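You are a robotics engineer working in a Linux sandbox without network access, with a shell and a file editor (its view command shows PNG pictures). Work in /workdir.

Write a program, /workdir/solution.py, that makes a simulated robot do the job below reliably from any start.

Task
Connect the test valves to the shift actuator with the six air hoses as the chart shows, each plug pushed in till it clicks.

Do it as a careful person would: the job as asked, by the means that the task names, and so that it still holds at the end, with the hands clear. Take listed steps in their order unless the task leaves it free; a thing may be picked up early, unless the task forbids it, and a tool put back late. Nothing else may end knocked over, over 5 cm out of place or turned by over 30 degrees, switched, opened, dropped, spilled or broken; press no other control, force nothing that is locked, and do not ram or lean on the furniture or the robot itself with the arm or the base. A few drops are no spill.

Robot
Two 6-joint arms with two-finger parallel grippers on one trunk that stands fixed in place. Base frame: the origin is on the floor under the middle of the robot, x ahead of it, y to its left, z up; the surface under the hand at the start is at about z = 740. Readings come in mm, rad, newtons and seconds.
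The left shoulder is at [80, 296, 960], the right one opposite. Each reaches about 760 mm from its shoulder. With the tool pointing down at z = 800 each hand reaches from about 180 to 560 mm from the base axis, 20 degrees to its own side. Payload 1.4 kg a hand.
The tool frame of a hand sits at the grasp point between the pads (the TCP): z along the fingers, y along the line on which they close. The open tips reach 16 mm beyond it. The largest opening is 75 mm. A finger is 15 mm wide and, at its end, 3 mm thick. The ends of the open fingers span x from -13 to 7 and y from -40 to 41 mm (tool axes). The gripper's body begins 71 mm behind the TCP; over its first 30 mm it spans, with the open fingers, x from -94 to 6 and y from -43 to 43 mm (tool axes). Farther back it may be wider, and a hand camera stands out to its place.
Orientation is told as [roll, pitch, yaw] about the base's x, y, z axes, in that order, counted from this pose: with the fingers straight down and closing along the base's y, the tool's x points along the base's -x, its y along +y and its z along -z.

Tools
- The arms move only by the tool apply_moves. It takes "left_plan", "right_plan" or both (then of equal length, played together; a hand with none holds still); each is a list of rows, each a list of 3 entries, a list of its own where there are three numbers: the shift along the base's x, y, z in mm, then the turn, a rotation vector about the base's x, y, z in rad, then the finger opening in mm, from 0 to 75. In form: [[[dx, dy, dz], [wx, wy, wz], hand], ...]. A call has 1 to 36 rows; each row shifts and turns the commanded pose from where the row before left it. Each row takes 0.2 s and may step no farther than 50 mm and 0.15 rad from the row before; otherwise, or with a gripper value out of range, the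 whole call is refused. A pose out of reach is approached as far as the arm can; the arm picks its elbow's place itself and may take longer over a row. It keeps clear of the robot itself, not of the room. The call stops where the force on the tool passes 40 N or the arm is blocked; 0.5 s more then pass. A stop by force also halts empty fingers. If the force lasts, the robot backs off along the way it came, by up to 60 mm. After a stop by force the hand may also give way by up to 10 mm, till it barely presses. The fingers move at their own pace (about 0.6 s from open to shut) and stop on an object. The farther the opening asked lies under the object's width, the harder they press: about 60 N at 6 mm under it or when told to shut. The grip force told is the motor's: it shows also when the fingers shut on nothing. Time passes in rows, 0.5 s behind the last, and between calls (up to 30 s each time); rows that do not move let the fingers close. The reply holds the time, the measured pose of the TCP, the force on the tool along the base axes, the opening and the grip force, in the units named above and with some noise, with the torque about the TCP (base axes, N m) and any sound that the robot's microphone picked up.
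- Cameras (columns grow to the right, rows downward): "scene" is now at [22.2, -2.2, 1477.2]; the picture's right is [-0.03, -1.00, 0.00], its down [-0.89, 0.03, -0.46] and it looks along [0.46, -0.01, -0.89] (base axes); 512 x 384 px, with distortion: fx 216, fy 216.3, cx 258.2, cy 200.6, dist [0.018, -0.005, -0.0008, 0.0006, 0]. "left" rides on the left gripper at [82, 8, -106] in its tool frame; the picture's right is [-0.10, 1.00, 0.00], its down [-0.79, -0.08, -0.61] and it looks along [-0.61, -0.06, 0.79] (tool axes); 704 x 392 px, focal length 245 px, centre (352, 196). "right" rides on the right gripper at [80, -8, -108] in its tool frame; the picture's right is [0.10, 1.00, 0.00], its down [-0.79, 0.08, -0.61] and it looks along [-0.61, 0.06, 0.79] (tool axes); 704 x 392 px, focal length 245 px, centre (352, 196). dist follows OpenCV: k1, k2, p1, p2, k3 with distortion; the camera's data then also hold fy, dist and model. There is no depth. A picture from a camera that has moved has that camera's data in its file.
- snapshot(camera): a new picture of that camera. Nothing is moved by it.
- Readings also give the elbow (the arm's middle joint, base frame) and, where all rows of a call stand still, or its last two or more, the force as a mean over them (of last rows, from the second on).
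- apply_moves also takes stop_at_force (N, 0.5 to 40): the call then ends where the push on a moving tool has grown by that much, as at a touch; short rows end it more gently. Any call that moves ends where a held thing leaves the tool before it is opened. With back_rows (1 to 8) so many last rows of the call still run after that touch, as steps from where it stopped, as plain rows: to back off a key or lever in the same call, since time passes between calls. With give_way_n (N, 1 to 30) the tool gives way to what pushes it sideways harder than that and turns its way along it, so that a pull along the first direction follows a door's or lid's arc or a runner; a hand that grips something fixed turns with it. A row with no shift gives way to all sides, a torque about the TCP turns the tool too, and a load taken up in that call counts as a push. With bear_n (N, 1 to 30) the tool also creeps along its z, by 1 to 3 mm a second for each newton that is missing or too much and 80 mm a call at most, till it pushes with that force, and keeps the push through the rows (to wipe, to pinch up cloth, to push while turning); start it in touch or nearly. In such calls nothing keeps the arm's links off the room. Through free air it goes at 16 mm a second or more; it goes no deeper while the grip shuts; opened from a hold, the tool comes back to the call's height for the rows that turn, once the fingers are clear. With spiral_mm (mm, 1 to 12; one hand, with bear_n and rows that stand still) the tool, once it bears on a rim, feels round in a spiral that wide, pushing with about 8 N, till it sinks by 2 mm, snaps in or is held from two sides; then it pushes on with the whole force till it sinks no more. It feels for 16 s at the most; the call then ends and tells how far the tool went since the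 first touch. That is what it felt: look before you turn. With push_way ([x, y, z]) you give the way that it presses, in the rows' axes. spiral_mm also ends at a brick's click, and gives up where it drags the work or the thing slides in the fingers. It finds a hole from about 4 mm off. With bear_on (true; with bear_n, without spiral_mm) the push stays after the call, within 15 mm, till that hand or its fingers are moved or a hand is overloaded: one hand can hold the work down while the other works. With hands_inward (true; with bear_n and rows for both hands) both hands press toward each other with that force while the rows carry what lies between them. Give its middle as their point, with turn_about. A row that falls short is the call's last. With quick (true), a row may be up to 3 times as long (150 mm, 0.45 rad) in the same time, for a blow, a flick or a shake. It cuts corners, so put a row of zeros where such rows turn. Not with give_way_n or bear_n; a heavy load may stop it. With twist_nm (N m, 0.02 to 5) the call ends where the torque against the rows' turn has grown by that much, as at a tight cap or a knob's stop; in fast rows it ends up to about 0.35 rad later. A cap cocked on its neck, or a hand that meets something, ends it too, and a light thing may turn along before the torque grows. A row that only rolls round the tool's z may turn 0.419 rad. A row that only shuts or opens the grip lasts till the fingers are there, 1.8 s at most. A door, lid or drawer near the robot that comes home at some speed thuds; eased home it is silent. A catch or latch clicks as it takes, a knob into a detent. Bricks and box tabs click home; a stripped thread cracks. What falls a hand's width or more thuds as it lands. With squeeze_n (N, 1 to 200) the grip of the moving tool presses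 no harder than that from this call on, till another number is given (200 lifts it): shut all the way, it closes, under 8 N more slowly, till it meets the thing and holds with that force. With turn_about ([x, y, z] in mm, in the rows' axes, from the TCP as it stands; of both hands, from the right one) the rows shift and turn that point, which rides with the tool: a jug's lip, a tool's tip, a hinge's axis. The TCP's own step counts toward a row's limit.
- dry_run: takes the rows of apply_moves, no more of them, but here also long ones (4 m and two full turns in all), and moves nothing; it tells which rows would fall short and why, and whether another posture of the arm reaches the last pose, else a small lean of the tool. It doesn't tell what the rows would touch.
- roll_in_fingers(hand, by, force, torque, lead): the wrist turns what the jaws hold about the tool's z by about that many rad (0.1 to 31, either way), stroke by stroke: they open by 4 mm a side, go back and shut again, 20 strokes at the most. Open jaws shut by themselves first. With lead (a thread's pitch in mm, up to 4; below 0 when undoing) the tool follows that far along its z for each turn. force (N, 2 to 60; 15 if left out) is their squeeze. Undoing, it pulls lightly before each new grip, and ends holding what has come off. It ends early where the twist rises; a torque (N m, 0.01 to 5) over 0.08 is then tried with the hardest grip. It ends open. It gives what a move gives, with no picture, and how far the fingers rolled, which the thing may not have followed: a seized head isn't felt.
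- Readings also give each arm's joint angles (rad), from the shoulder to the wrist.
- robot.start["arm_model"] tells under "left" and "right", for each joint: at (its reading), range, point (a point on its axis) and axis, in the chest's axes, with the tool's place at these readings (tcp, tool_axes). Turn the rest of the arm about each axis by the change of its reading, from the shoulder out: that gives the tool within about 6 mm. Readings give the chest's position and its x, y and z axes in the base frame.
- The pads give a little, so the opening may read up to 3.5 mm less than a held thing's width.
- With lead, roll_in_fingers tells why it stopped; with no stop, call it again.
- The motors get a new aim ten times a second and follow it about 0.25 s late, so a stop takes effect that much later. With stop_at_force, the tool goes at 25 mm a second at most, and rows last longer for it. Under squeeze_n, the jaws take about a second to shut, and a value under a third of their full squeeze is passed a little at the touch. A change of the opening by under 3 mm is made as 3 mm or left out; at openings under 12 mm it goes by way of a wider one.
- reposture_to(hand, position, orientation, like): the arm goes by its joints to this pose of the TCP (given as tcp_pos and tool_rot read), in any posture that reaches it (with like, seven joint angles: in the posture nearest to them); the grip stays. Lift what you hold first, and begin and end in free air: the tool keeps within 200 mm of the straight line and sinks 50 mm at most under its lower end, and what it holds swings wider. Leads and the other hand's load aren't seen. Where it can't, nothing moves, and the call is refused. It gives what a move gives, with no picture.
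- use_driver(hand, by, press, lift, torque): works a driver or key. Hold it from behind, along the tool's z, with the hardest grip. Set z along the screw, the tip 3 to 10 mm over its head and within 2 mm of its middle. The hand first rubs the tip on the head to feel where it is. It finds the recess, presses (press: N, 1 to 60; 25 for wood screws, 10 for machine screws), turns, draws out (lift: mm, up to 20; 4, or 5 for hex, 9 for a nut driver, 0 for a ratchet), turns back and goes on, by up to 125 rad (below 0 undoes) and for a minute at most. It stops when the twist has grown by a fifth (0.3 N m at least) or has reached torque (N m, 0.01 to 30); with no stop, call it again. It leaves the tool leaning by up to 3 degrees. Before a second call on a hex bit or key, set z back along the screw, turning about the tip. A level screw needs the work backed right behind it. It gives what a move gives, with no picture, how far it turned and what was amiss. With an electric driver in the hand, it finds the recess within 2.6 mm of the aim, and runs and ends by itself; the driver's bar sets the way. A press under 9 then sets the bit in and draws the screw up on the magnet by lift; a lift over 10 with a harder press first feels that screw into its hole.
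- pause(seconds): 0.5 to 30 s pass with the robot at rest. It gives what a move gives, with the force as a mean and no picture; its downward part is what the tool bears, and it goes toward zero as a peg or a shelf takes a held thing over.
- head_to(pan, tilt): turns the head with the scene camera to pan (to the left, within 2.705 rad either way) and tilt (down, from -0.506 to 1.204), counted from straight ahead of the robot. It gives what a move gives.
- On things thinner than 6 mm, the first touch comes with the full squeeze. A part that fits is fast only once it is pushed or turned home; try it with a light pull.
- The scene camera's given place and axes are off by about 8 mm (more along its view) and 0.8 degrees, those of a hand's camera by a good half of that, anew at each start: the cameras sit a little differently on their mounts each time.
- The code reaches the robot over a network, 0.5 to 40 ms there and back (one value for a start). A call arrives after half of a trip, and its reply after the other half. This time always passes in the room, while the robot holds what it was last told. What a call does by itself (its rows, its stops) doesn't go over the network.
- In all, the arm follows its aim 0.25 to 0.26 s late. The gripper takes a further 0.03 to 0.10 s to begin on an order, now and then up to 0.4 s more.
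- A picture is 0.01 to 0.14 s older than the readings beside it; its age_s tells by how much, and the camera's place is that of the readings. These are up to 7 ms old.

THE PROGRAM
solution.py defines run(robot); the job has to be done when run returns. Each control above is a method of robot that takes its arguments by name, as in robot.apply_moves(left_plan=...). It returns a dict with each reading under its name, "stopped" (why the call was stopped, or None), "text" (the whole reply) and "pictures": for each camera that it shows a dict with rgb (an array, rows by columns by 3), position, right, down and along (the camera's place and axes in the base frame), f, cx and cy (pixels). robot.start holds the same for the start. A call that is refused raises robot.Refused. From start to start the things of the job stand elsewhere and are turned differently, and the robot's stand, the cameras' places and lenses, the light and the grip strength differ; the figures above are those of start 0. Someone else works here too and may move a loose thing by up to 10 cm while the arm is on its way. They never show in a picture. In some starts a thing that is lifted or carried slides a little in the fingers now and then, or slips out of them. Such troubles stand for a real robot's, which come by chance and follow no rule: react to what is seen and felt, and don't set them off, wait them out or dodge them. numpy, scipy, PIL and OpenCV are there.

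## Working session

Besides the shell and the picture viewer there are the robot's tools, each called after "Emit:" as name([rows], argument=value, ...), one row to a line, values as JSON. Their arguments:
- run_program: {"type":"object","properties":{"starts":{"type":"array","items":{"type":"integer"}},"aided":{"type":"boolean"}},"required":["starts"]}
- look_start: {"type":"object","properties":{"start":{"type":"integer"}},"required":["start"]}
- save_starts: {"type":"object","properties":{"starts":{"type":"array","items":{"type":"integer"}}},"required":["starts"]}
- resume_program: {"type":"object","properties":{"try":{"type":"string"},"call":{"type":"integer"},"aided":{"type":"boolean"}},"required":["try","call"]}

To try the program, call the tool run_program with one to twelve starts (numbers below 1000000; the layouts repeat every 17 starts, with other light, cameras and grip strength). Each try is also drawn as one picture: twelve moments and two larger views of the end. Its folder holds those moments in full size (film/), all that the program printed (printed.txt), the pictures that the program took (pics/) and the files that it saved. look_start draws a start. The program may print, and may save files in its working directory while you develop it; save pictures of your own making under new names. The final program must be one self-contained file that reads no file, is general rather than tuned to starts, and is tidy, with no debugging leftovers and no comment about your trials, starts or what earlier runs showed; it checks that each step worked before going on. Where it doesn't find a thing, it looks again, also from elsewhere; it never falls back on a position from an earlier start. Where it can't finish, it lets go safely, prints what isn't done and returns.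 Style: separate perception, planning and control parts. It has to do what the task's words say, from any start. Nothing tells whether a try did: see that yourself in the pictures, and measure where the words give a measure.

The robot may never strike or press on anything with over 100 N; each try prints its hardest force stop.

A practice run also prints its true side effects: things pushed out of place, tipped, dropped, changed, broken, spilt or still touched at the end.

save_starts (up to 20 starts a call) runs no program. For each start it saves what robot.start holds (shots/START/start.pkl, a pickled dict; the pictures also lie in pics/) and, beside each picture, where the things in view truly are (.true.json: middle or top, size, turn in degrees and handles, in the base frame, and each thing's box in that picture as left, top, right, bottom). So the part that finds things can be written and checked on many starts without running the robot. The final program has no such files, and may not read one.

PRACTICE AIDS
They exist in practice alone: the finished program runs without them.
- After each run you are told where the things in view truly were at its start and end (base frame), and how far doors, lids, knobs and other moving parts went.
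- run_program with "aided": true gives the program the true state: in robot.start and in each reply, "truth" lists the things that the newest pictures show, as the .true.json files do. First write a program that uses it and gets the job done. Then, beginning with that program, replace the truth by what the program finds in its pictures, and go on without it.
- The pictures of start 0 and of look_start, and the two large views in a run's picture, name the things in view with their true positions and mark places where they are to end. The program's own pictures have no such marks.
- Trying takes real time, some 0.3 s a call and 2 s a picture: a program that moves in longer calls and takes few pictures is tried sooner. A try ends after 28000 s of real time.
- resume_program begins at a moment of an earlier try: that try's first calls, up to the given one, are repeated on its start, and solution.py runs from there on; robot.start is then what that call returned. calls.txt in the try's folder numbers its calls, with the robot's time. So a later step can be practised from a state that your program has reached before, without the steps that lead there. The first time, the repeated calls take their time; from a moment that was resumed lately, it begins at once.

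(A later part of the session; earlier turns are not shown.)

```bash
cd /workdir && cat src/g_job.py && cat dev/build.py dev/devhead.py
```

```text
class Job:
    """The whole task: look, plan one step, do it, and look again.
    `plugged` are the sockets into which a plug has been pushed, `seated` those in which it is taken to be still."""

    STEPS = 28
    CHART_VIEWS = (((-65, 120, 275), 1.1, -0.1), ((-40, 20, 295), 1.1), ((-110, 200, 260), 1.15, -0.3),
                   ((-90, 90, 250), 1.1, -0.1))

    def __init__(self, robot):
        self.robot, tracker = robot, FaceTracker()
        self.hands = {hand: Hand(robot, hand, tracker) for hand in HANDS}
        self.chart, self.seated, self.plugged = {}, set(), set()

    def _find_rig(self):
        """Finds the two blocks with the scene camera, if need be with the hands aside and the head turned."""
        rig = find_rig(Picture(self.robot.start["pictures"]["scene"]))
        if rig is None:
            for hand in self.hands.values():
                hand.go_to((300, 450, TABLE_Z + 260), 0)
        for pan in (0.0, 0.4, -0.4):
            if rig is None:
                self.robot.head_to(pan=pan, tilt=1.05)
                rig = find_rig(Picture(self.robot.snapshot(camera="scene")["pictures"]["scene"]))
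        if rig is None:
            raise Halted("the valves and the actuator don't show")
        return rig

    def _read_chart(self):
        """Reads the chart from one place after the other till two readings agree."""
        readings = []
        for view in self.CHART_VIEWS:
            for hand in reversed(self.hands.values()):
                hand.go_to(*view)
                chart = read_chart(hand.look(fix=False).picture)
                hand.go_to(*Hand.HIGH)
                if chart and chart in readings:
                    return chart
                readings.append(chart)
        raise Halted("the chart can't be read")

    def prepare(self):
        rig = self._find_rig()
        for hand in self.hands.values():
            hand.refer_to(rig)
        self.hands["right"].go_to(*Hand.HIGH)
        for hand in self.hands.values():
            hand.calibrate()
        self.chart = self._read_chart()

    def _sights(self, lookout):
        for hand in self.hands.values():
            with suppress(Halted):
                hand.go_to(*lookout)
        return [hand.look() for hand in self.hands.values()]

    def _sightings(self, sight):
        """The plugs in one picture that are not known to be home."""
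        standing = [sighting for colour, sockets in self.chart.items() for socket in set(sockets) - self.seated
                    if (sighting := sight.in_socket(colour, socket))]
        eye = sight.camera[:3, 3]
        seats = [plug[:3, 3] for plug in (*map(seated_at, self.seated), *(sighting.plug for sighting in standing))]
        shadows = [lying_at(eye + (seat - eye) * (eye[2] - PLUG_RADIUS) / (eye[2] - seat[2]), 0) for seat in seats]
        return standing + [sighting for colour, sockets in self.chart.items() if set(sockets) - self.seated
                           for sighting in sight.find_lying(colour)
                           if all(apart(sighting.plug, shadow) > 15 for shadow in shadows)]

    def _loose_plugs(self):
        """The plugs that are not home yet, with their hoses, looked for from one place after the other till all show."""
        rear, high = self._sights(Hand.REAR), self._sights(Hand.HIGH)
        overview, sightings = Overview(rear + high), []
        for sights in chain([high, rear], map(self._sights, (Hand.NEAR, Hand.ASIDE, Hand.LOW))):
            sightings = distinct(sightings + [sighting for sight in sights for sighting in self._sightings(sight)])
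            loose = [sighting for colour, sockets in self.chart.items()
                     for sighting in [s for s in sightings if s.colour == colour][:len(set(sockets) - self.seated)]]
            note("loose", [(s.colour, s.plug[:2, 3].round().astype(int).tolist(), round(heading_of(s.plug) * 57.3), round(float(s.score), 2), s.cover or s.socket) for s in sightings])  #dev
            if sum(sighting.score > 0.4 for sighting in loose) + len(self.seated) == len(SOCKETS):
                break
        loose = [replace(sighting, trail=overview.trail(sighting)) for sighting in loose]
        for colour, sockets in self.chart.items():
            shown = [s.plug for s in loose if s.colour == colour] + [seated_at(y) for y in sockets if y in self.seated]
            if len(shown) < 2 and not self.plugged.issuperset(sockets):
                loose += filter(None, [overview.hidden_plug(colour, shown)])
                note("hidden", colour, loose[-1].colour, loose[-1].plug[:2, 3])  #dev
        return loose

    def _flush(self, sight):
        """The sockets in which the right plug is seen to sit flush."""
        seen = [sight.in_socket(colour, socket) for colour, sockets in self.chart.items() for socket in sockets]
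        note("home", [s and (int(s.socket), round(float(s.score), 2), int(s.plug[0, 3] - SEATED_X)) for s in seen])  #dev
        return {sighting.socket for sighting in filter(None, seen) if sighting.plug[0, 3] > SEATED_X - 3}

    def _seen_home(self):
        """The sockets that are seen to be done, from afar or else from close by."""
        home = set().union(*map(self._flush, self._sights(Hand.LOW)))
        for aside, socket in product((0, 40), sorted(self.seated)):
            if socket not in home:
                hand = self.hands[HANDS[socket < 0]]
                with suppress(Halted):
                    self._make_room(hand, [seated_at(socket)])
                    hand.go_to((-95, abs(socket) + aside, 110), 0.4)
                    home |= self._flush(hand.look())
        return home

    def _make_room(self, hand, places):
        """Takes the idle hand out of the way where the working one comes over to its side."""
        idle = next(other for other in self.hands.values() if other is not hand)
        if min(abs(idle.tool[1, 3]) - SIDE[idle.hand] * place[1, 3] for place in places) < 270:
            idle.go_to(*Hand.ASIDE)

    def _do(self, step, hand):
        self._make_room(hand, [step.sighting.plug if step.hold is None else step.hold, step.target])
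        if step.hold is not None:
            return hand.pull(step.sighting.colour, step.grasp, step.hold, step.target)
        hand.pick(step.sighting, step.grasp, step.misses)
        if step.socket is None:
            return hand.lay_down(step.target, step.over_mate)
        if step.sighting.socket is None:
            hand.bring_before(step.target, step.over_mate)
        hand.plug_in(step.target)

    def _try(self, step):
        """Does one step. Tells whether the plug was taken, and whether it got where it should."""
        hand = self.hands[step.hand]
        note("STEP", step.hand, step.sighting.colour, step.sighting.plug[:2, 3], step.socket, step.target[:2, 3], tuple(step.grasp), "" if step.hold is None else f"PULL {step.hold[:2, 3]}")  #dev
        LOG.append(("step", step.hand, step.sighting.colour, step.sighting.plug, step.socket, step.target))  #dev
        hand.clicks, hand.gripped = 0, None
        try:
            self._do(step, hand)
            done = True
        except Halted as trouble:
            note("TROUBLE", trouble)  #dev
            done = step.socket is not None and hand.clicks > 0
            hand.give_up(step.refuge)
        with suppress(Halted):
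            hand.go_to(*Hand.REAR)
        return done or hand.gripped is not None, done

    def work(self):
        planner = Planner(self.chart, self.hands)
        for _ in range(self.STEPS):
            if len(self.seated) == len(SOCKETS):
                self.seated = self._seen_home()
            if len(self.seated) == len(SOCKETS):
                return
            step = planner.next_step(self._loose_plugs(), self.seated)
            if step is None:
                break
            taken, done = self._try(step)
            planner.record(step, taken, done)
            if done and step.socket is not None:
                self.seated.add(step.socket)
                self.plugged.add(step.socket)
        self.seated = self._seen_home()

    def finish(self):
        """Takes the hands clear and tells what is left to do."""
        for hand in self.hands.values() if self.chart else ():
            with suppress(Halted):
                hand.go_to(*Hand.HIGH)
                hand.look()  #dev
        names = {y: f"valve {number}" for number, y in VALVES.items()} | {y: name for name, y in PORTS.items()}
        left_over = [name for y, name in names.items() if y not in self.seated]
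        print("Not seen to be connected: " + ", ".join(left_over) if left_over else "All six hoses are connected.")


def run(robot):
    job = Job(robot)
    try:
        job.prepare()
        job.work()
    except Halted as trouble:
        print("Stopped:", trouble)
    finally:  #dev
        dump(robot)  #dev
    job.finish()
    dump(robot)  #dev
import sys,glob,re
# build.py final | dev [extra files]
mode=sys.argv[1]; parts=[open(f).read() for f in sorted(glob.glob('/workdir/src/*.py'))]
if mode=='dev': parts.insert(1,open('/workdir/dev/devhead.py').read()); parts+=[open(f).read() for f in sys.argv[2:]]
s=''.join(parts)
if mode=='final': s=''.join(l for l in s.splitlines(True) if not l.rstrip().endswith('#dev'))
open('/workdir/solution.py','w').write(s); compile(s,'solution.py','exec'); print(len(s.splitlines()),'lines')
import pickle as _pickle, time as _time
np.set_printoptions(suppress=True, linewidth=220, precision=1)
LOG = []
NOTES = []
DEG = np.array([1, 1, 1, 57.3, 57.3, 57.3])
def note(*a):
    t = next((l[4]["time_s"] for l in reversed(LOG) if l[0] == "go"), 0)
    NOTES.append("%6.1f " % t + " ".join("%.2f" % x if isinstance(x, float) else str(x) for x in a))
def dump(robot):
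    open("notes.txt", "w").write("\n".join(NOTES) + "\n")
    import dataclasses
    out = []
    for l in LOG:
        l = [dataclasses.asdict(x) if dataclasses.is_dataclass(x) else x for x in l]
        if l[0] == "snap":
            l[2] = dict(l[2], pictures={k: dict(p, rgb=cv2.imencode(".png", np.ascontiguousarray(p["rgb"]))[1]) for k, p in l[2]["pictures"].items()})
        out.append(l)
    _pickle.dump((robot.start, out), open("log.pkl", "wb"))
def extra(text):
    return [l for l in text.split("\n") if not l.startswith(("left", "right", "chest", "head", "time", "stops so"))]
def true_plugs(truth,col): return [pose(turn([0,0,np.radians(t['yaw']+90)])@turn([0,np.radians(90-t['tilt']),0]),np.array(t['centre'])-[515,0,740])@pose(point=(-10,0,0)) for t in truth or () if t['name']==col+' hose plug']
```

```bash
cd /workdir && cat src/e_arm.py src/f_hand.py
```

```text
# ======================================================================================
# Control
# ======================================================================================

class Linkage:
    """Forward and inverse kinematics of one arm."""

    JOINTS = [0, 1, 3, 4, 5, 6]

    def __init__(self, model, chest):
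        self.rest, self.limits, points, axes = (np.array(model[key], float)[self.JOINTS]
                                                for key in ("at", "range", "point", "axis"))
        self.twists = np.zeros((len(self.JOINTS), 4, 4))
        for twist, point, axis in zip(self.twists, carry(chest, points), axes):
            twist[:3, :3] = np.cross(np.eye(3), chest[:3, :3] @ unit(axis))
            twist[:3, 3] = -twist[:3, :3] @ point
        self.tool = chest @ pose(Rotation.from_matrix(np.array(model["tool_axes"]).T).as_matrix(), model["tcp"])

    def _links(self, joints):
        """How each link has moved from where it is at the resting readings."""
        angles = (joints - self.rest)[:, None, None]
        turns = np.eye(4) + np.sin(angles) * self.twists + (1 - np.cos(angles)) * self.twists @ self.twists
        return np.array(list(accumulate(turns, np.matmul)))

    def forward(self, joints):
        return self._links(joints)[-1] @ self.tool

    def jacobian(self, joints):
        links = self._links(joints)
        twists = links @ self.twists @ np.linalg.inv(links)
        return np.hstack([(twists @ links[-1] @ self.tool)[:, :3, 3], twists[:, [2, 0, 1], [1, 2, 0]]]).T

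    def solve(self, tool, start):
        """The joints near `start` that give this tool pose, or None."""
        joints, weights = np.array(start, float), np.repeat([0.004, 1.0], 3)
        for _ in range(40):
            error = step_between(self.forward(joints), tool) * weights
            if np.abs(error).max() < 2e-5:
                return joints
            slopes = self.jacobian(joints) * weights[:, None]
            change = np.linalg.solve(slopes.T @ slopes + 1e-5 * np.eye(6), slopes.T @ error)
            joints += change / max(1.0, np.abs(change).max() / 0.35)
        return None

    def room(self, joints):
        """How far the joints are from the nearest end of their ranges."""
        return np.min([joints - self.limits[:, 0], self.limits[:, 1] - joints])

    def within(self, joints):
        return np.clip(joints, self.limits[:, 0] + 0.06, self.limits[:, 1] - 0.06)


class Calibration:
    """Learns from fixes on the socket faces where a hand's camera truly is at given joint readings."""

    SPREAD = np.r_[[0.035] * 6, 15, 15, 3, 0.03, [1.0] * 3, [0.008] * 3]
    SCATTER = np.diag(np.repeat([0.8, 0.003], 3) ** 2)

    def __init__(self, linkage, rig, mount):
        self.linkage, self.rough_rig, self.rough_mount = linkage, rig, mount
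        self.views, self.rest = [], np.zeros(6)
        self._use(np.zeros(16))

    def _use(self, values):
        self.values, self.offsets = values, values[:6]
        self.base = inverse(nudged(self.rough_rig, np.r_[values[6:9], 0, 0, values[9]]))
        self.mount = nudged(self.rough_mount, values[10:])

    def _modelled(self, joints):
        return self.base @ self.linkage.forward(joints + self.offsets)

    def tool(self, joints):
        return nudged(self._modelled(joints), self.rest)

    def joints_for(self, tool, near):
        joints = self.linkage.solve(inverse(self.base) @ nudged(tool, -self.rest), near + self.offsets)
        return None if joints is None else joints - self.offsets

    def learn(self, joints, fix):
        """Refits the model, with this fix in the place of older ones from nearly the same posture."""
        scatter = np.linalg.inv(fix.information + np.diag(np.repeat([30.0, 0.2], 3) ** -2)) + self.SCATTER
        self.views = [view for view in self.views if np.abs(view[0] - joints).max() > 0.15][-15:]
        self.views.append((joints, fix.camera, np.linalg.cholesky(np.linalg.inv(scatter)).T))

        def misfit(values):
            self._use(values)
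            return np.concatenate([weight @ step_between(self._modelled(at) @ self.mount, camera)
                                   for at, camera, weight in self.views])

        self._use(robust_fit(misfit, self.values, self.SPREAD, 3.0, np.zeros(16), 4)[0])

    def follow(self, joints, fix):
        """Takes up what the model leaves over at this posture."""
        self.rest = step_between(self._modelled(joints), fix.camera @ inverse(self.mount))


class Halted(Exception):
    """A move was stopped before its end or could not be planned."""


class Arm:
    """One arm with its gripper and camera. Tool poses are true ones, in the rig's frame once that is known."""

    STIFFNESS = np.array([80, 80, 80, 10, 10, 10]) * 1e3
    FRICTION = np.array([7, 21, 14, 16, 10.5, 8.5]) * 1e-3

    def __init__(self, robot, hand, tracker):
        start = robot.start
        self.robot, self.hand, self.tracker = robot, hand, tracker
        self.linkage = Linkage(start["arm_model"][hand], pose(np.array(start["chest axes"]).T, start["chest position"]))
        self.refer_to(np.eye(4))
        self.aim = self._read(start)
        self.opening, self.leaning, self.clicks, self.fix = 75.0, np.zeros(6), 0, None

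    def refer_to(self, rig):
        self.calibration = Calibration(self.linkage, rig, nominal_mount(self.hand))

    @property
    def tool(self):
        return self.calibration.tool(self.joints)

    def _read(self, reply):
        axes = Rotation.from_euler("xyz", reply[self.hand + "_tool_rot"]).as_matrix() @ TOOL_DOWN
        reading = pose(axes, reply[self.hand + "_tcp_pos"])
        joints = np.array(reply[self.hand + "_joint angles"])[Linkage.JOINTS]
        exact = self.linkage.solve(reading, joints)
        self.joints = joints if exact is None else exact
        self.width = reply[self.hand + "_gripper_width"]
        self.force = np.array(reply[self.hand + "_ft_force"])
        return reading

    def _send(self, aims):
        """Leads the commanded pose through these poses, one row each."""
        rows = []
        for aim in aims:
            step = step_between(self.aim, aim)
            count = int(max(np.linalg.norm(step[:3]) / 49, np.linalg.norm(step[3:]) / 0.148)) + 1
            rows += [[(step[:3] / count).tolist(), (step[3:] / count).tolist(), float(self.opening)]] * count
            self.aim = aim
        for first in range(0, len(rows), 36):
            try:
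                reply = self.robot.apply_moves(**{self.hand + "_plan": rows[first:first + 36]})
            except self.robot.Refused as refusal:
                raise Halted(str(refusal)) from refusal
            reading = self._read(reply)
            self.clicks += "snap" in reply["text"]
            LOG.append(("go", self.hand, self.aim, self.joints, reply))  #dev
            if reply["stopped"]:
                self.aim, self.leaning = reading, np.zeros(6)
                raise Halted(reply["stopped"])

    def reaches(self, tool, bend=0.6):
        """Whether the arm gets to this pose with room in its joints, its elbow bent this much,
        and the hand and its camera clear of the robot's body."""
        point, camera = carry(inverse(self.calibration.base) @ tool, [(0, 0, 0), self.calibration.mount[:3, 3]])
        if point[0] < 240 or camera[0] < 200 and camera[2] < 877:
            return False
        joints = self.calibration.joints_for(tool, self.linkage.rest)
        return joints is not None and self.linkage.room(joints) > 0.08 and joints[2] > bend

    def _joints_for(self, tool):
        joints = self.calibration.joints_for(tool, self.joints)
        if joints is None:
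            raise Halted("a pose is out of reach")
        return self.linkage.within(joints)

    def _aim_at(self, joints, before):
        """The joint aims that bring the joints from `before` to these readings against their friction."""
        self.leaning = np.clip(self.leaning + (joints - before) / 0.0015, -1, 1)
        return joints + self.leaning * self.FRICTION

    def _travel(self, way, free):
        """Leads the joints through these readings. After a free move, the commanded pose is reckoned anew
        from where they came to rest, which takes up any load."""
        way = np.array([self.joints, *way])
        aims = [self._aim_at(joints, before) for before, joints in zip(way, way[1:])]
        self._send([self.linkage.forward(aim) for aim in aims + aims[-1:]])
        if free:
            lag = aims[-1] - self.joints
            steady = (self.leaning * np.diff(way[-6:], axis=0) > 0).all(0)
            LOG.append(("land", self.hand, way[-1], self.joints, way[0], steady, self.leaning, lag))  #dev
            lag = np.clip(lag + 0.6 * steady * (self.leaning * self.FRICTION - lag), -1.2 * self.FRICTION, 1.2 * self.FRICTION)
            self.leaning = np.clip(lag / self.FRICTION, -1, 1)
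            self.aim = self.linkage.forward(self.joints + lag)

    def move(self, *tools, pace=40.0, free=True):
        """Goes straight from pose to pose, `pace` mm a row, easing out. `free` tells that nothing is to be touched."""
        way, start = [self.joints], self.tool
        for tool in tools:
            step = step_between(start, tool)
            length = max(np.linalg.norm(step[:3]), 300 * np.linalg.norm(step[3:]), 0.1)
            left, stride = [0.0], 1.5 if tool is tools[-1] else pace
            while left[0] + stride < length:
                left, stride = [left[0] + stride, *left], min(2.4 * stride, pace)
            for distance in left:
                joints = self.calibration.joints_for(nudged(start, (1 - distance / length) * step), way[-1])
                if joints is not None:
                    way.append(self.linkage.within(joints))
            start = tool
        if joints is None:
            raise Halted("a pose is out of reach")
        self._travel(way[1:], free)

    def approach(self, tool, direction):
        """Comes to a pose by a short run-up in which every joint moves, so that its friction is known."""
        goal = self._joints_for(tool)
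        run = goal - self._joints_for(shifted(tool, *(-6 * direction)))
        run = np.copysign(np.maximum(np.abs(run), 0.5 * self.FRICTION), run)
        self._travel([goal - share * run for share in (1, 1, 0.7, 0.45, 0.25, 0.1, 0)], True)
        note("approach", step_between(self.tool, tool)[:3], (goal - self.joints) * 1e3)  #dev

    def press(self, tool, at, forces):
        """Aims so far beyond this pose that the point `at` pushes along x with one force after the other."""
        joints = self._joints_for(tool)
        wrench = np.r_[1, 0, 0, np.cross(at - tool[:3, 3], [1, 0, 0])]
        give = self.linkage.jacobian(joints + self.calibration.offsets).T @ wrench / self.STIFFNESS
        aim = self._aim_at(joints, self.joints)
        self._send([self.linkage.forward(self.linkage.within(aim + force * give)) for force in forces])

    def grip(self, opening):
        self.opening = opening
        self._send([self.aim] * 3)

    def look(self, learn=True, fix=True):
        """Takes a picture, and sets the arm's own pose right by the socket faces where they show."""
        reply = self.robot.snapshot(camera=self.hand)
        picture, calibration = Picture(reply["pictures"][self.hand]), self.calibration
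        expected = self.tool @ calibration.mount
        self.fix = fix = self.tracker.locate(picture, expected, len(calibration.views) >= 3) if fix else None
        if fix:
            if learn:
                calibration.learn(self.joints, fix)
            calibration.follow(self.joints, fix)
        LOG.append(("snap", self.hand, reply, self.joints, expected, fix, self.tool @ calibration.mount, calibration.mount))  #dev
        self.truth = reply.get("truth")  #dev
        note("look", len(LOG), fix and (fix.marks, step_between(expected, fix.camera) * DEG))  #dev
        return PlugSight(picture, self.tool @ calibration.mount)


class Hand(Arm):
    """An arm that handles plugs. `held` is the pose of the plug in its fingers, in the tool frame."""

    REAR, HIGH, NEAR = ((-250, 240, 270), 0.0), ((-210, 270, 265), 0.15), ((-130, 160, 225), 0.05)
    ASIDE, LOW = ((-170, 450, 245), 0.1), ((-150, 160, 150), 0.45)
    # For each try at a socket: how far beside and above the hole the tip is aimed, and the least tilt that is believed.
    TRIES = (((0, 0), 0.1), ((0, 0.6), 0.08), ((0, -1.0), 0.05), ((1.1, 0.5), 0.05), ((-1.1, 0.5), 0.0), ((0, 1.8), 0.0))

    def __init__(self, robot, hand, tracker):
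        super().__init__(robot, hand, tracker)
        self.colour, self.held, self.gripped = None, None, None
        self.tilts, self.least_tilt = [], 0.0

    @property
    def plug(self):
        return self.tool @ self.held

    def go_to(self, point, pitch, yaw=0.0):
        """Goes to a pose that is given as for the left hand."""
        tool = tool_at(np.multiply(point, (1, SIDE[self.hand], 1)), pitch, yaw * SIDE[self.hand])
        if apart(self.tool, tool) > 25:
            self.move(tool, pace=48)

    def calibrate(self):
        """Looks at the socket faces from several sides to learn where the hand truly is,
        and at the fingers, also with the bare table behind them, to learn how its camera sits."""
        pictures = []
        for view in (((-115, 190, 190), 0.15), ((-65, 250, 130), 0.6, -0.3), ((-65, 120, 120), 0.6, 0.1),
                     self.LOW, ((-90, 200, 150), 0.4, -0.2)):
            self.go_to(*view)
            pictures.append(self.look().picture)
            if len(self.calibration.views) >= 3:
                break
        self.go_to(*self.REAR)
        mount = find_mount(self.hand, [*pictures, self.look(fix=False).picture])
        if mount is not None:
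            self.calibration.rough_mount = mount
        self.look()
        if len(self.calibration.views) < 2:
            raise Halted("the sockets don't show")

    def _find_again(self, sighting, grasp, misses):
        """The plug as seen from close above it, and the clutter round it."""
        above = grasp._replace(pitch=min(grasp.pitch, 0.25)).tool(sighting.plug)
        views = (shifted(above, y=SIDE[self.hand] * aside, z=77) for aside in (0, 40, 80))
        self.move(next(filter(self.reaches, views), grasp.tool(sighting.plug, 55)), pace=48)
        sight = self.look()
        if sighting.socket is None:
            seen = sight.find_lying(sighting.colour, sighting.plug[:3, 3])
        else:
            seen = filter(None, [sight.in_socket(sighting.colour, sighting.socket)])
        nearest = min(seen, key=lambda other: apart(other.plug, sighting.plug), default=None)
        if nearest is None or apart(nearest.plug, sighting.plug) > 25:
            if misses < 2:
                raise Halted("the plug is no longer where it was")
            nearest = sighting
        clutter = sight.clutter(sighting.colour, nearest.plug) & (sighting.socket is None)
        note("hover", float(nearest.score), "cover", nearest.cover, landings(clutter)[:3], flank(clutter), step_between(sighting.plug, nearest.plug) * DEG, self.error(sighting.colour, nearest.plug))  #dev
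        return nearest, clutter

    def _aim_at_plug(self, sighting, grasp):
        """The plug as seen from right before the fingers, which tells its height beside them best."""
        if sighting.cover or not grasp.pitch:
            return sighting.plug
        score, plug, _ = self.look(fix=self.fix is not None).close_up(sighting.colour, sighting.plug, (8, 9), (0.1, 4, 4))
        note("near", float(score), step_between(sighting.plug, plug) * DEG, self.error(sighting.colour, plug), "tool", step_between(grasp.tool(plug, 26), self.tool) * DEG)  #dev
        return shifted(sighting.plug, *step_between(sighting.plug, plug)[:3]) if score > 0.45 else sighting.plug

    def _part_hoses(self, plug, grasp, along, across):
        """Brings the shut fingers down at an offset from the plug, then over its axis, and pushes hoses off by opening."""
        opening, self.opening = self.opening, 0
        landing, over = (plug @ pose(point=(along, y, 0)) for y in (across, 0))
        self.move(grasp.tool(landing, 60), pace=20)
        self.move(grasp.tool(landing, 19), *[grasp.tool(over, 19)] * bool(across), pace=10)
        self.grip(opening)

    def _descend(self, plug, grasp, along):
        """Takes the open fingers down `along` mm ahead of their place on the plug, and slides them there."""
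        grip, landing = grasp.tool(plug), plug @ pose(point=(along, 0, 0))
        self.move(grasp.tool(landing, 14), grasp.tool(landing), *[grip] * bool(along), pace=8)
        if self.tool[2, 3] > grip[2, 3] + 1.5 or apart(self.tool, grip) > 4:
            self.move(grip, free=False)
        note("down", along, step_between(np.eye(4), inverse(grip) @ self.tool) * DEG)  #dev
        if self.tool[2, 3] > grip[2, 3] + 5:
            raise Halted("something is in the fingers' way")

    def _poise(self, sighting, grasp, misses):
        """Brings the open fingers right before a plug. Returns its pose, how far ahead of their place on it
        they have to come down, and the side against which another hose lies."""
        sighting, clutter = self._find_again(sighting, grasp, misses)
        along = 0
        if offsets := landings(clutter):
            along, across = offsets[misses % len(offsets)]
            self._part_hoses(sighting.plug, grasp, along, across)
        else:
            self.move(grasp.tool(sighting.plug, 55), grasp.tool(sighting.plug, 26), pace=20)
        return self._aim_at_plug(sighting, grasp), along, 0 if sighting.cover else flank(clutter)

    def _draw_aside(self, plug, grasp, along, across):
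        """Nips the plug above a hose that lies against it, and moves it off that hose. Returns its new pose."""
        moved = plug @ pose(point=(0, across, 0))
        self._descend(shifted(plug, z=3), grasp, along)
        self.grip(12)
        self.move(grasp.tool(shifted(moved, z=3)), pace=6)
        self.grip(grasp.opening)
        self.move(grasp.tool(moved, 45), pace=15)
        return moved

    def pick(self, sighting, grasp, misses):
        """Takes a plug up. After misses the fingers come down at other places in turn."""
        self.opening = grasp.opening
        plug, along, side = self._poise(sighting, grasp, misses)
        if side:
            moved = self._draw_aside(plug, grasp, along, -11 * side)
            plug, along, _ = self._poise(replace(sighting, plug=moved), grasp, misses)
        self._descend(plug, grasp, along)
        self.grip(0)
        note("width", self.width)  #dev
        if not 13 < self.width < 16.5:
            raise Halted("the fingers did not close on the plug alone")
        self.colour, self.tilts, self.least_tilt = sighting.colour, [], self.TRIES[0][1]
        self.held = self.gripped = self._centred(inverse(self.tool) @ plug)
        if along < 0:
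            self.move(self._holding(self.plug @ pose(point=(-25, 0, 3))), pace=12, free=False)

    def pull(self, colour, grasp, hold, target):
        """Takes a hose where it lies bare, with the fingertips on the table, and draws it to `target`."""
        self.opening = grasp.opening
        self.move(grasp.tool(hold, 120), grasp.tool(hold, 55), pace=48)
        hold = self.look().hose_at(colour, hold)
        if hold is None:
            raise Halted("the hose is no longer where it was")
        self.move(grasp.tool(hold, 15), grasp.tool(hold, -5), pace=10, free=False)
        self.grip(0)
        note("hose", self.width, self.tool[2, 3] - 16, self.force)  #dev
        if not 0.5 < self.width < 6:
            raise Halted("the fingers did not close on the hose alone")
        self.move(grasp.tool(hold, 15), grasp.tool(target, 15), grasp.tool(target, 2), pace=15, free=False)
        self.let_go()

    @staticmethod
    def _centred(held):
        """The pose that closed fingers give a plug: midway between them and square to their faces."""
        axis = unit(held[:3, 0] * [1, 0, 1])
        across = np.array([0, np.sign(held[1, 1]), 0])
        return pose(np.array([axis, across, np.cross(axis, across)]).T, held[:3, 3] * [1, 0, 1])

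    def _watch(self, learn=True):
        """Looks how the plug sits in the fingers and returns where its tip is. A tilt is believed
        if the last pictures agree on it."""
        sight, expected, spread = self.look(learn), self.tool @ self.gripped, (2, 4, 0.8)
        self.tilts.append(sight.close_up(self.colour, expected, (6, 16), spread, np.arange(-0.16, 0.41, 0.08))[2])
        tilt = np.median(self.tilts[-5:])
        score, plug, _ = sight.close_up(self.colour, expected, (6, 16), spread, [tilt * (abs(tilt) > self.least_tilt)])
        note("held", float(score), "tip", carry(plug, [31, 0, 0]), "axis", plug[1:3, 0] * 57.3, "grip", (inverse(plug) @ self.tool)[:3, 3], self.error(self.colour, plug), "F", self.force, self.width, self.clicks, "free", np.array([self.tilts[-1], tilt]) * 57.3)  #dev
        if self.width < 13 or score < 0.4:
            raise Halted("the plug has slipped in the fingers")
        self.held = inverse(self.tool) @ plug
        return carry(plug, [PLUG_TIP, 0, 0])

    def _depth(self, seat, learn=False):
        """How deep the stem seems to be in the socket."""
        tip = self._watch(learn)
        return tip[0] if math.dist(tip[1:], seat[1:3, 3]) < 4 else min(tip[0], 0)

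    def _holding(self, plug):
        """The tool pose that gives the held plug this pose, rolled as the fingers have it."""
        axis = self.held[:3, 0]
        across = unit([0, np.sign(self.held[1, 1]), 0] - axis * axis[1] * np.sign(self.held[1, 1]))
        return plug @ inverse(pose(np.array([axis, across, np.cross(axis, across)]).T, self.held[:3, 3]))

    def _carry(self, end, over_mate=False):
        """Brings the plug to a pose from above. It goes low, so that its hose lifts no other one,
        but high over the other end of its own hose, which else would loop."""
        start, height = self.plug, 170 if over_mate else 66
        step = step_between(start, end)
        way = [nudged(start, share * step) for share in (0, 0.45, 0.9)]
        for plug, z in zip(way, (height, height, min(height, 110))):
            plug[:3, 3] = min(plug[0, 3], -65), plug[1, 3], z
        self.move(*map(self._holding, [*way, end]), pace=28)

    def lay_down(self, spot, over_mate=False):
        self._carry(shifted(spot, z=12), over_mate)
        self.move(self._holding(shifted(spot, z=2)), pace=8, free=False)
        self.let_go()

    def let_go(self):
        """Opens just enough to clear the plug, and wider on the way up, lest it stay wedged across the fingers."""
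        self.held, back = None, -10 if self.tool[0, 3] > -100 else 0
        self.grip(28)
        self.move(shifted(self.tool, x=back, z=25), pace=25)
        self.opening = 45
        self.move(shifted(self.tool, x=back, z=35), pace=25)

    def give_up(self, refuge):
        """Frees the hand. A plug that is still held outside a socket is laid down: at `refuge`, if that is near."""
        with suppress(Halted):
            if self.held is not None and self.width > 10 and not self.clicks and self.plug[0, 3] < -PLUG_TIP:
                x, y = self.plug[:2, 3]
                near = refuge is not None and apart(self.plug, refuge) < 170
                return self.lay_down(refuge if near else lying_at((min(x, -58), y), heading_of(self.plug)))
        with suppress(Halted):
            self.let_go()

    def bring_before(self, seat, over_mate):
        self._carry(shifted(seat, x=-STEM - 16, z=8), over_mate)

    def _enter(self, seat, offset):
        """Leads the tip along the camera's line of sight to the hole, where an error in depth does no harm,
        and pushes lightly. Returns how deep the stem seems to be in."""
        touching = shifted(seat, -STEM, *offset)
        hole = carry(touching, [PLUG_TIP, 0, 0])
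        sight = unit(hole - (self._holding(touching) @ self.calibration.mount)[:3, 3])
        for _ in range(3):
            self.approach(self._holding(shifted(touching, *(-4.5 * sight))), sight)
            miss = np.cross(hole - self._watch(), sight)
            if np.linalg.norm(miss) < 1.3 and abs(self.plug[2, 0]) < 0.06:
                break
        self.move(*(self._holding(shifted(touching, *way)) for way in (sight, 1.5 * sight + [3, 0, 0])), pace=2, free=False)
        note("touch", offset, miss, carry(self.plug, [31, 0, 0]))  #dev
        self.press(self._holding(shifted(seat, -3)), hole, (3, 6, 8, 8))
        return self._depth(seat)

    def _push_home(self, seat, depth):
        """Pushes firmly and eases off again, with the plug level, then with its tail raised and lowered,
        till it clicks or turns out not to be in the hole."""
        hole = carry(seat, [PLUG_TIP - STEM, 0, 0])
        for tilt in (0.0, 0.04, -0.04):
            goal = shifted(seat, max(-2, depth + 4 - STEM))
            tool = self._holding(goal @ pose(turn([0, tilt, 0]), (0, 0, tilt * (PLUG_TIP - STEM))))
            with suppress(Halted):
                self.press(tool, hole, (12, 16, 19, 22, 24, 26, 26, 22, 18, 14, 10, 5, 0))
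            note("pushed", tilt, self.force, self.clicks)  #dev
            if self.clicks or (depth := self._depth(seat)) < 4.5:
                break

    def _draw_out(self, seat):
        self.press(self._holding(shifted(seat, -STEM - 6)), carry(seat, [PLUG_TIP - STEM, 0, 0]), (0, -3, -6, -6, -3, 0))
        self.move(self._holding(shifted(seat, -STEM - 10)), pace=4)

    def plug_in(self, seat):
        """Brings the held plug home, from before its socket or from part way in, and lets go. Every other try ends
        with a firm push even if the stem doesn't seem to be in. A plug that can't be drawn out again is home."""
        depth = self._depth(seat, learn=True)
        for number, (offset, self.least_tilt) in enumerate(self.TRIES):
            if depth < 2.5:
                depth = self._enter(seat, offset)
            if not self.clicks and (depth >= 2.5 or number % 2):
                self._push_home(seat, depth)
                if not self.clicks:
                    self._draw_out(seat)
                    depth = self._depth(seat, learn=True)
            if self.clicks or depth > 9:
                return self.let_go()
        raise Halted("the plug did not go in")

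    def error(self, colour, plug):  #dev
        true = true_plugs(self.truth, colour)  #dev
        return step_between(min(true, key=lambda t: apart(t, plug)), plug) * DEG if true else None  #dev
```

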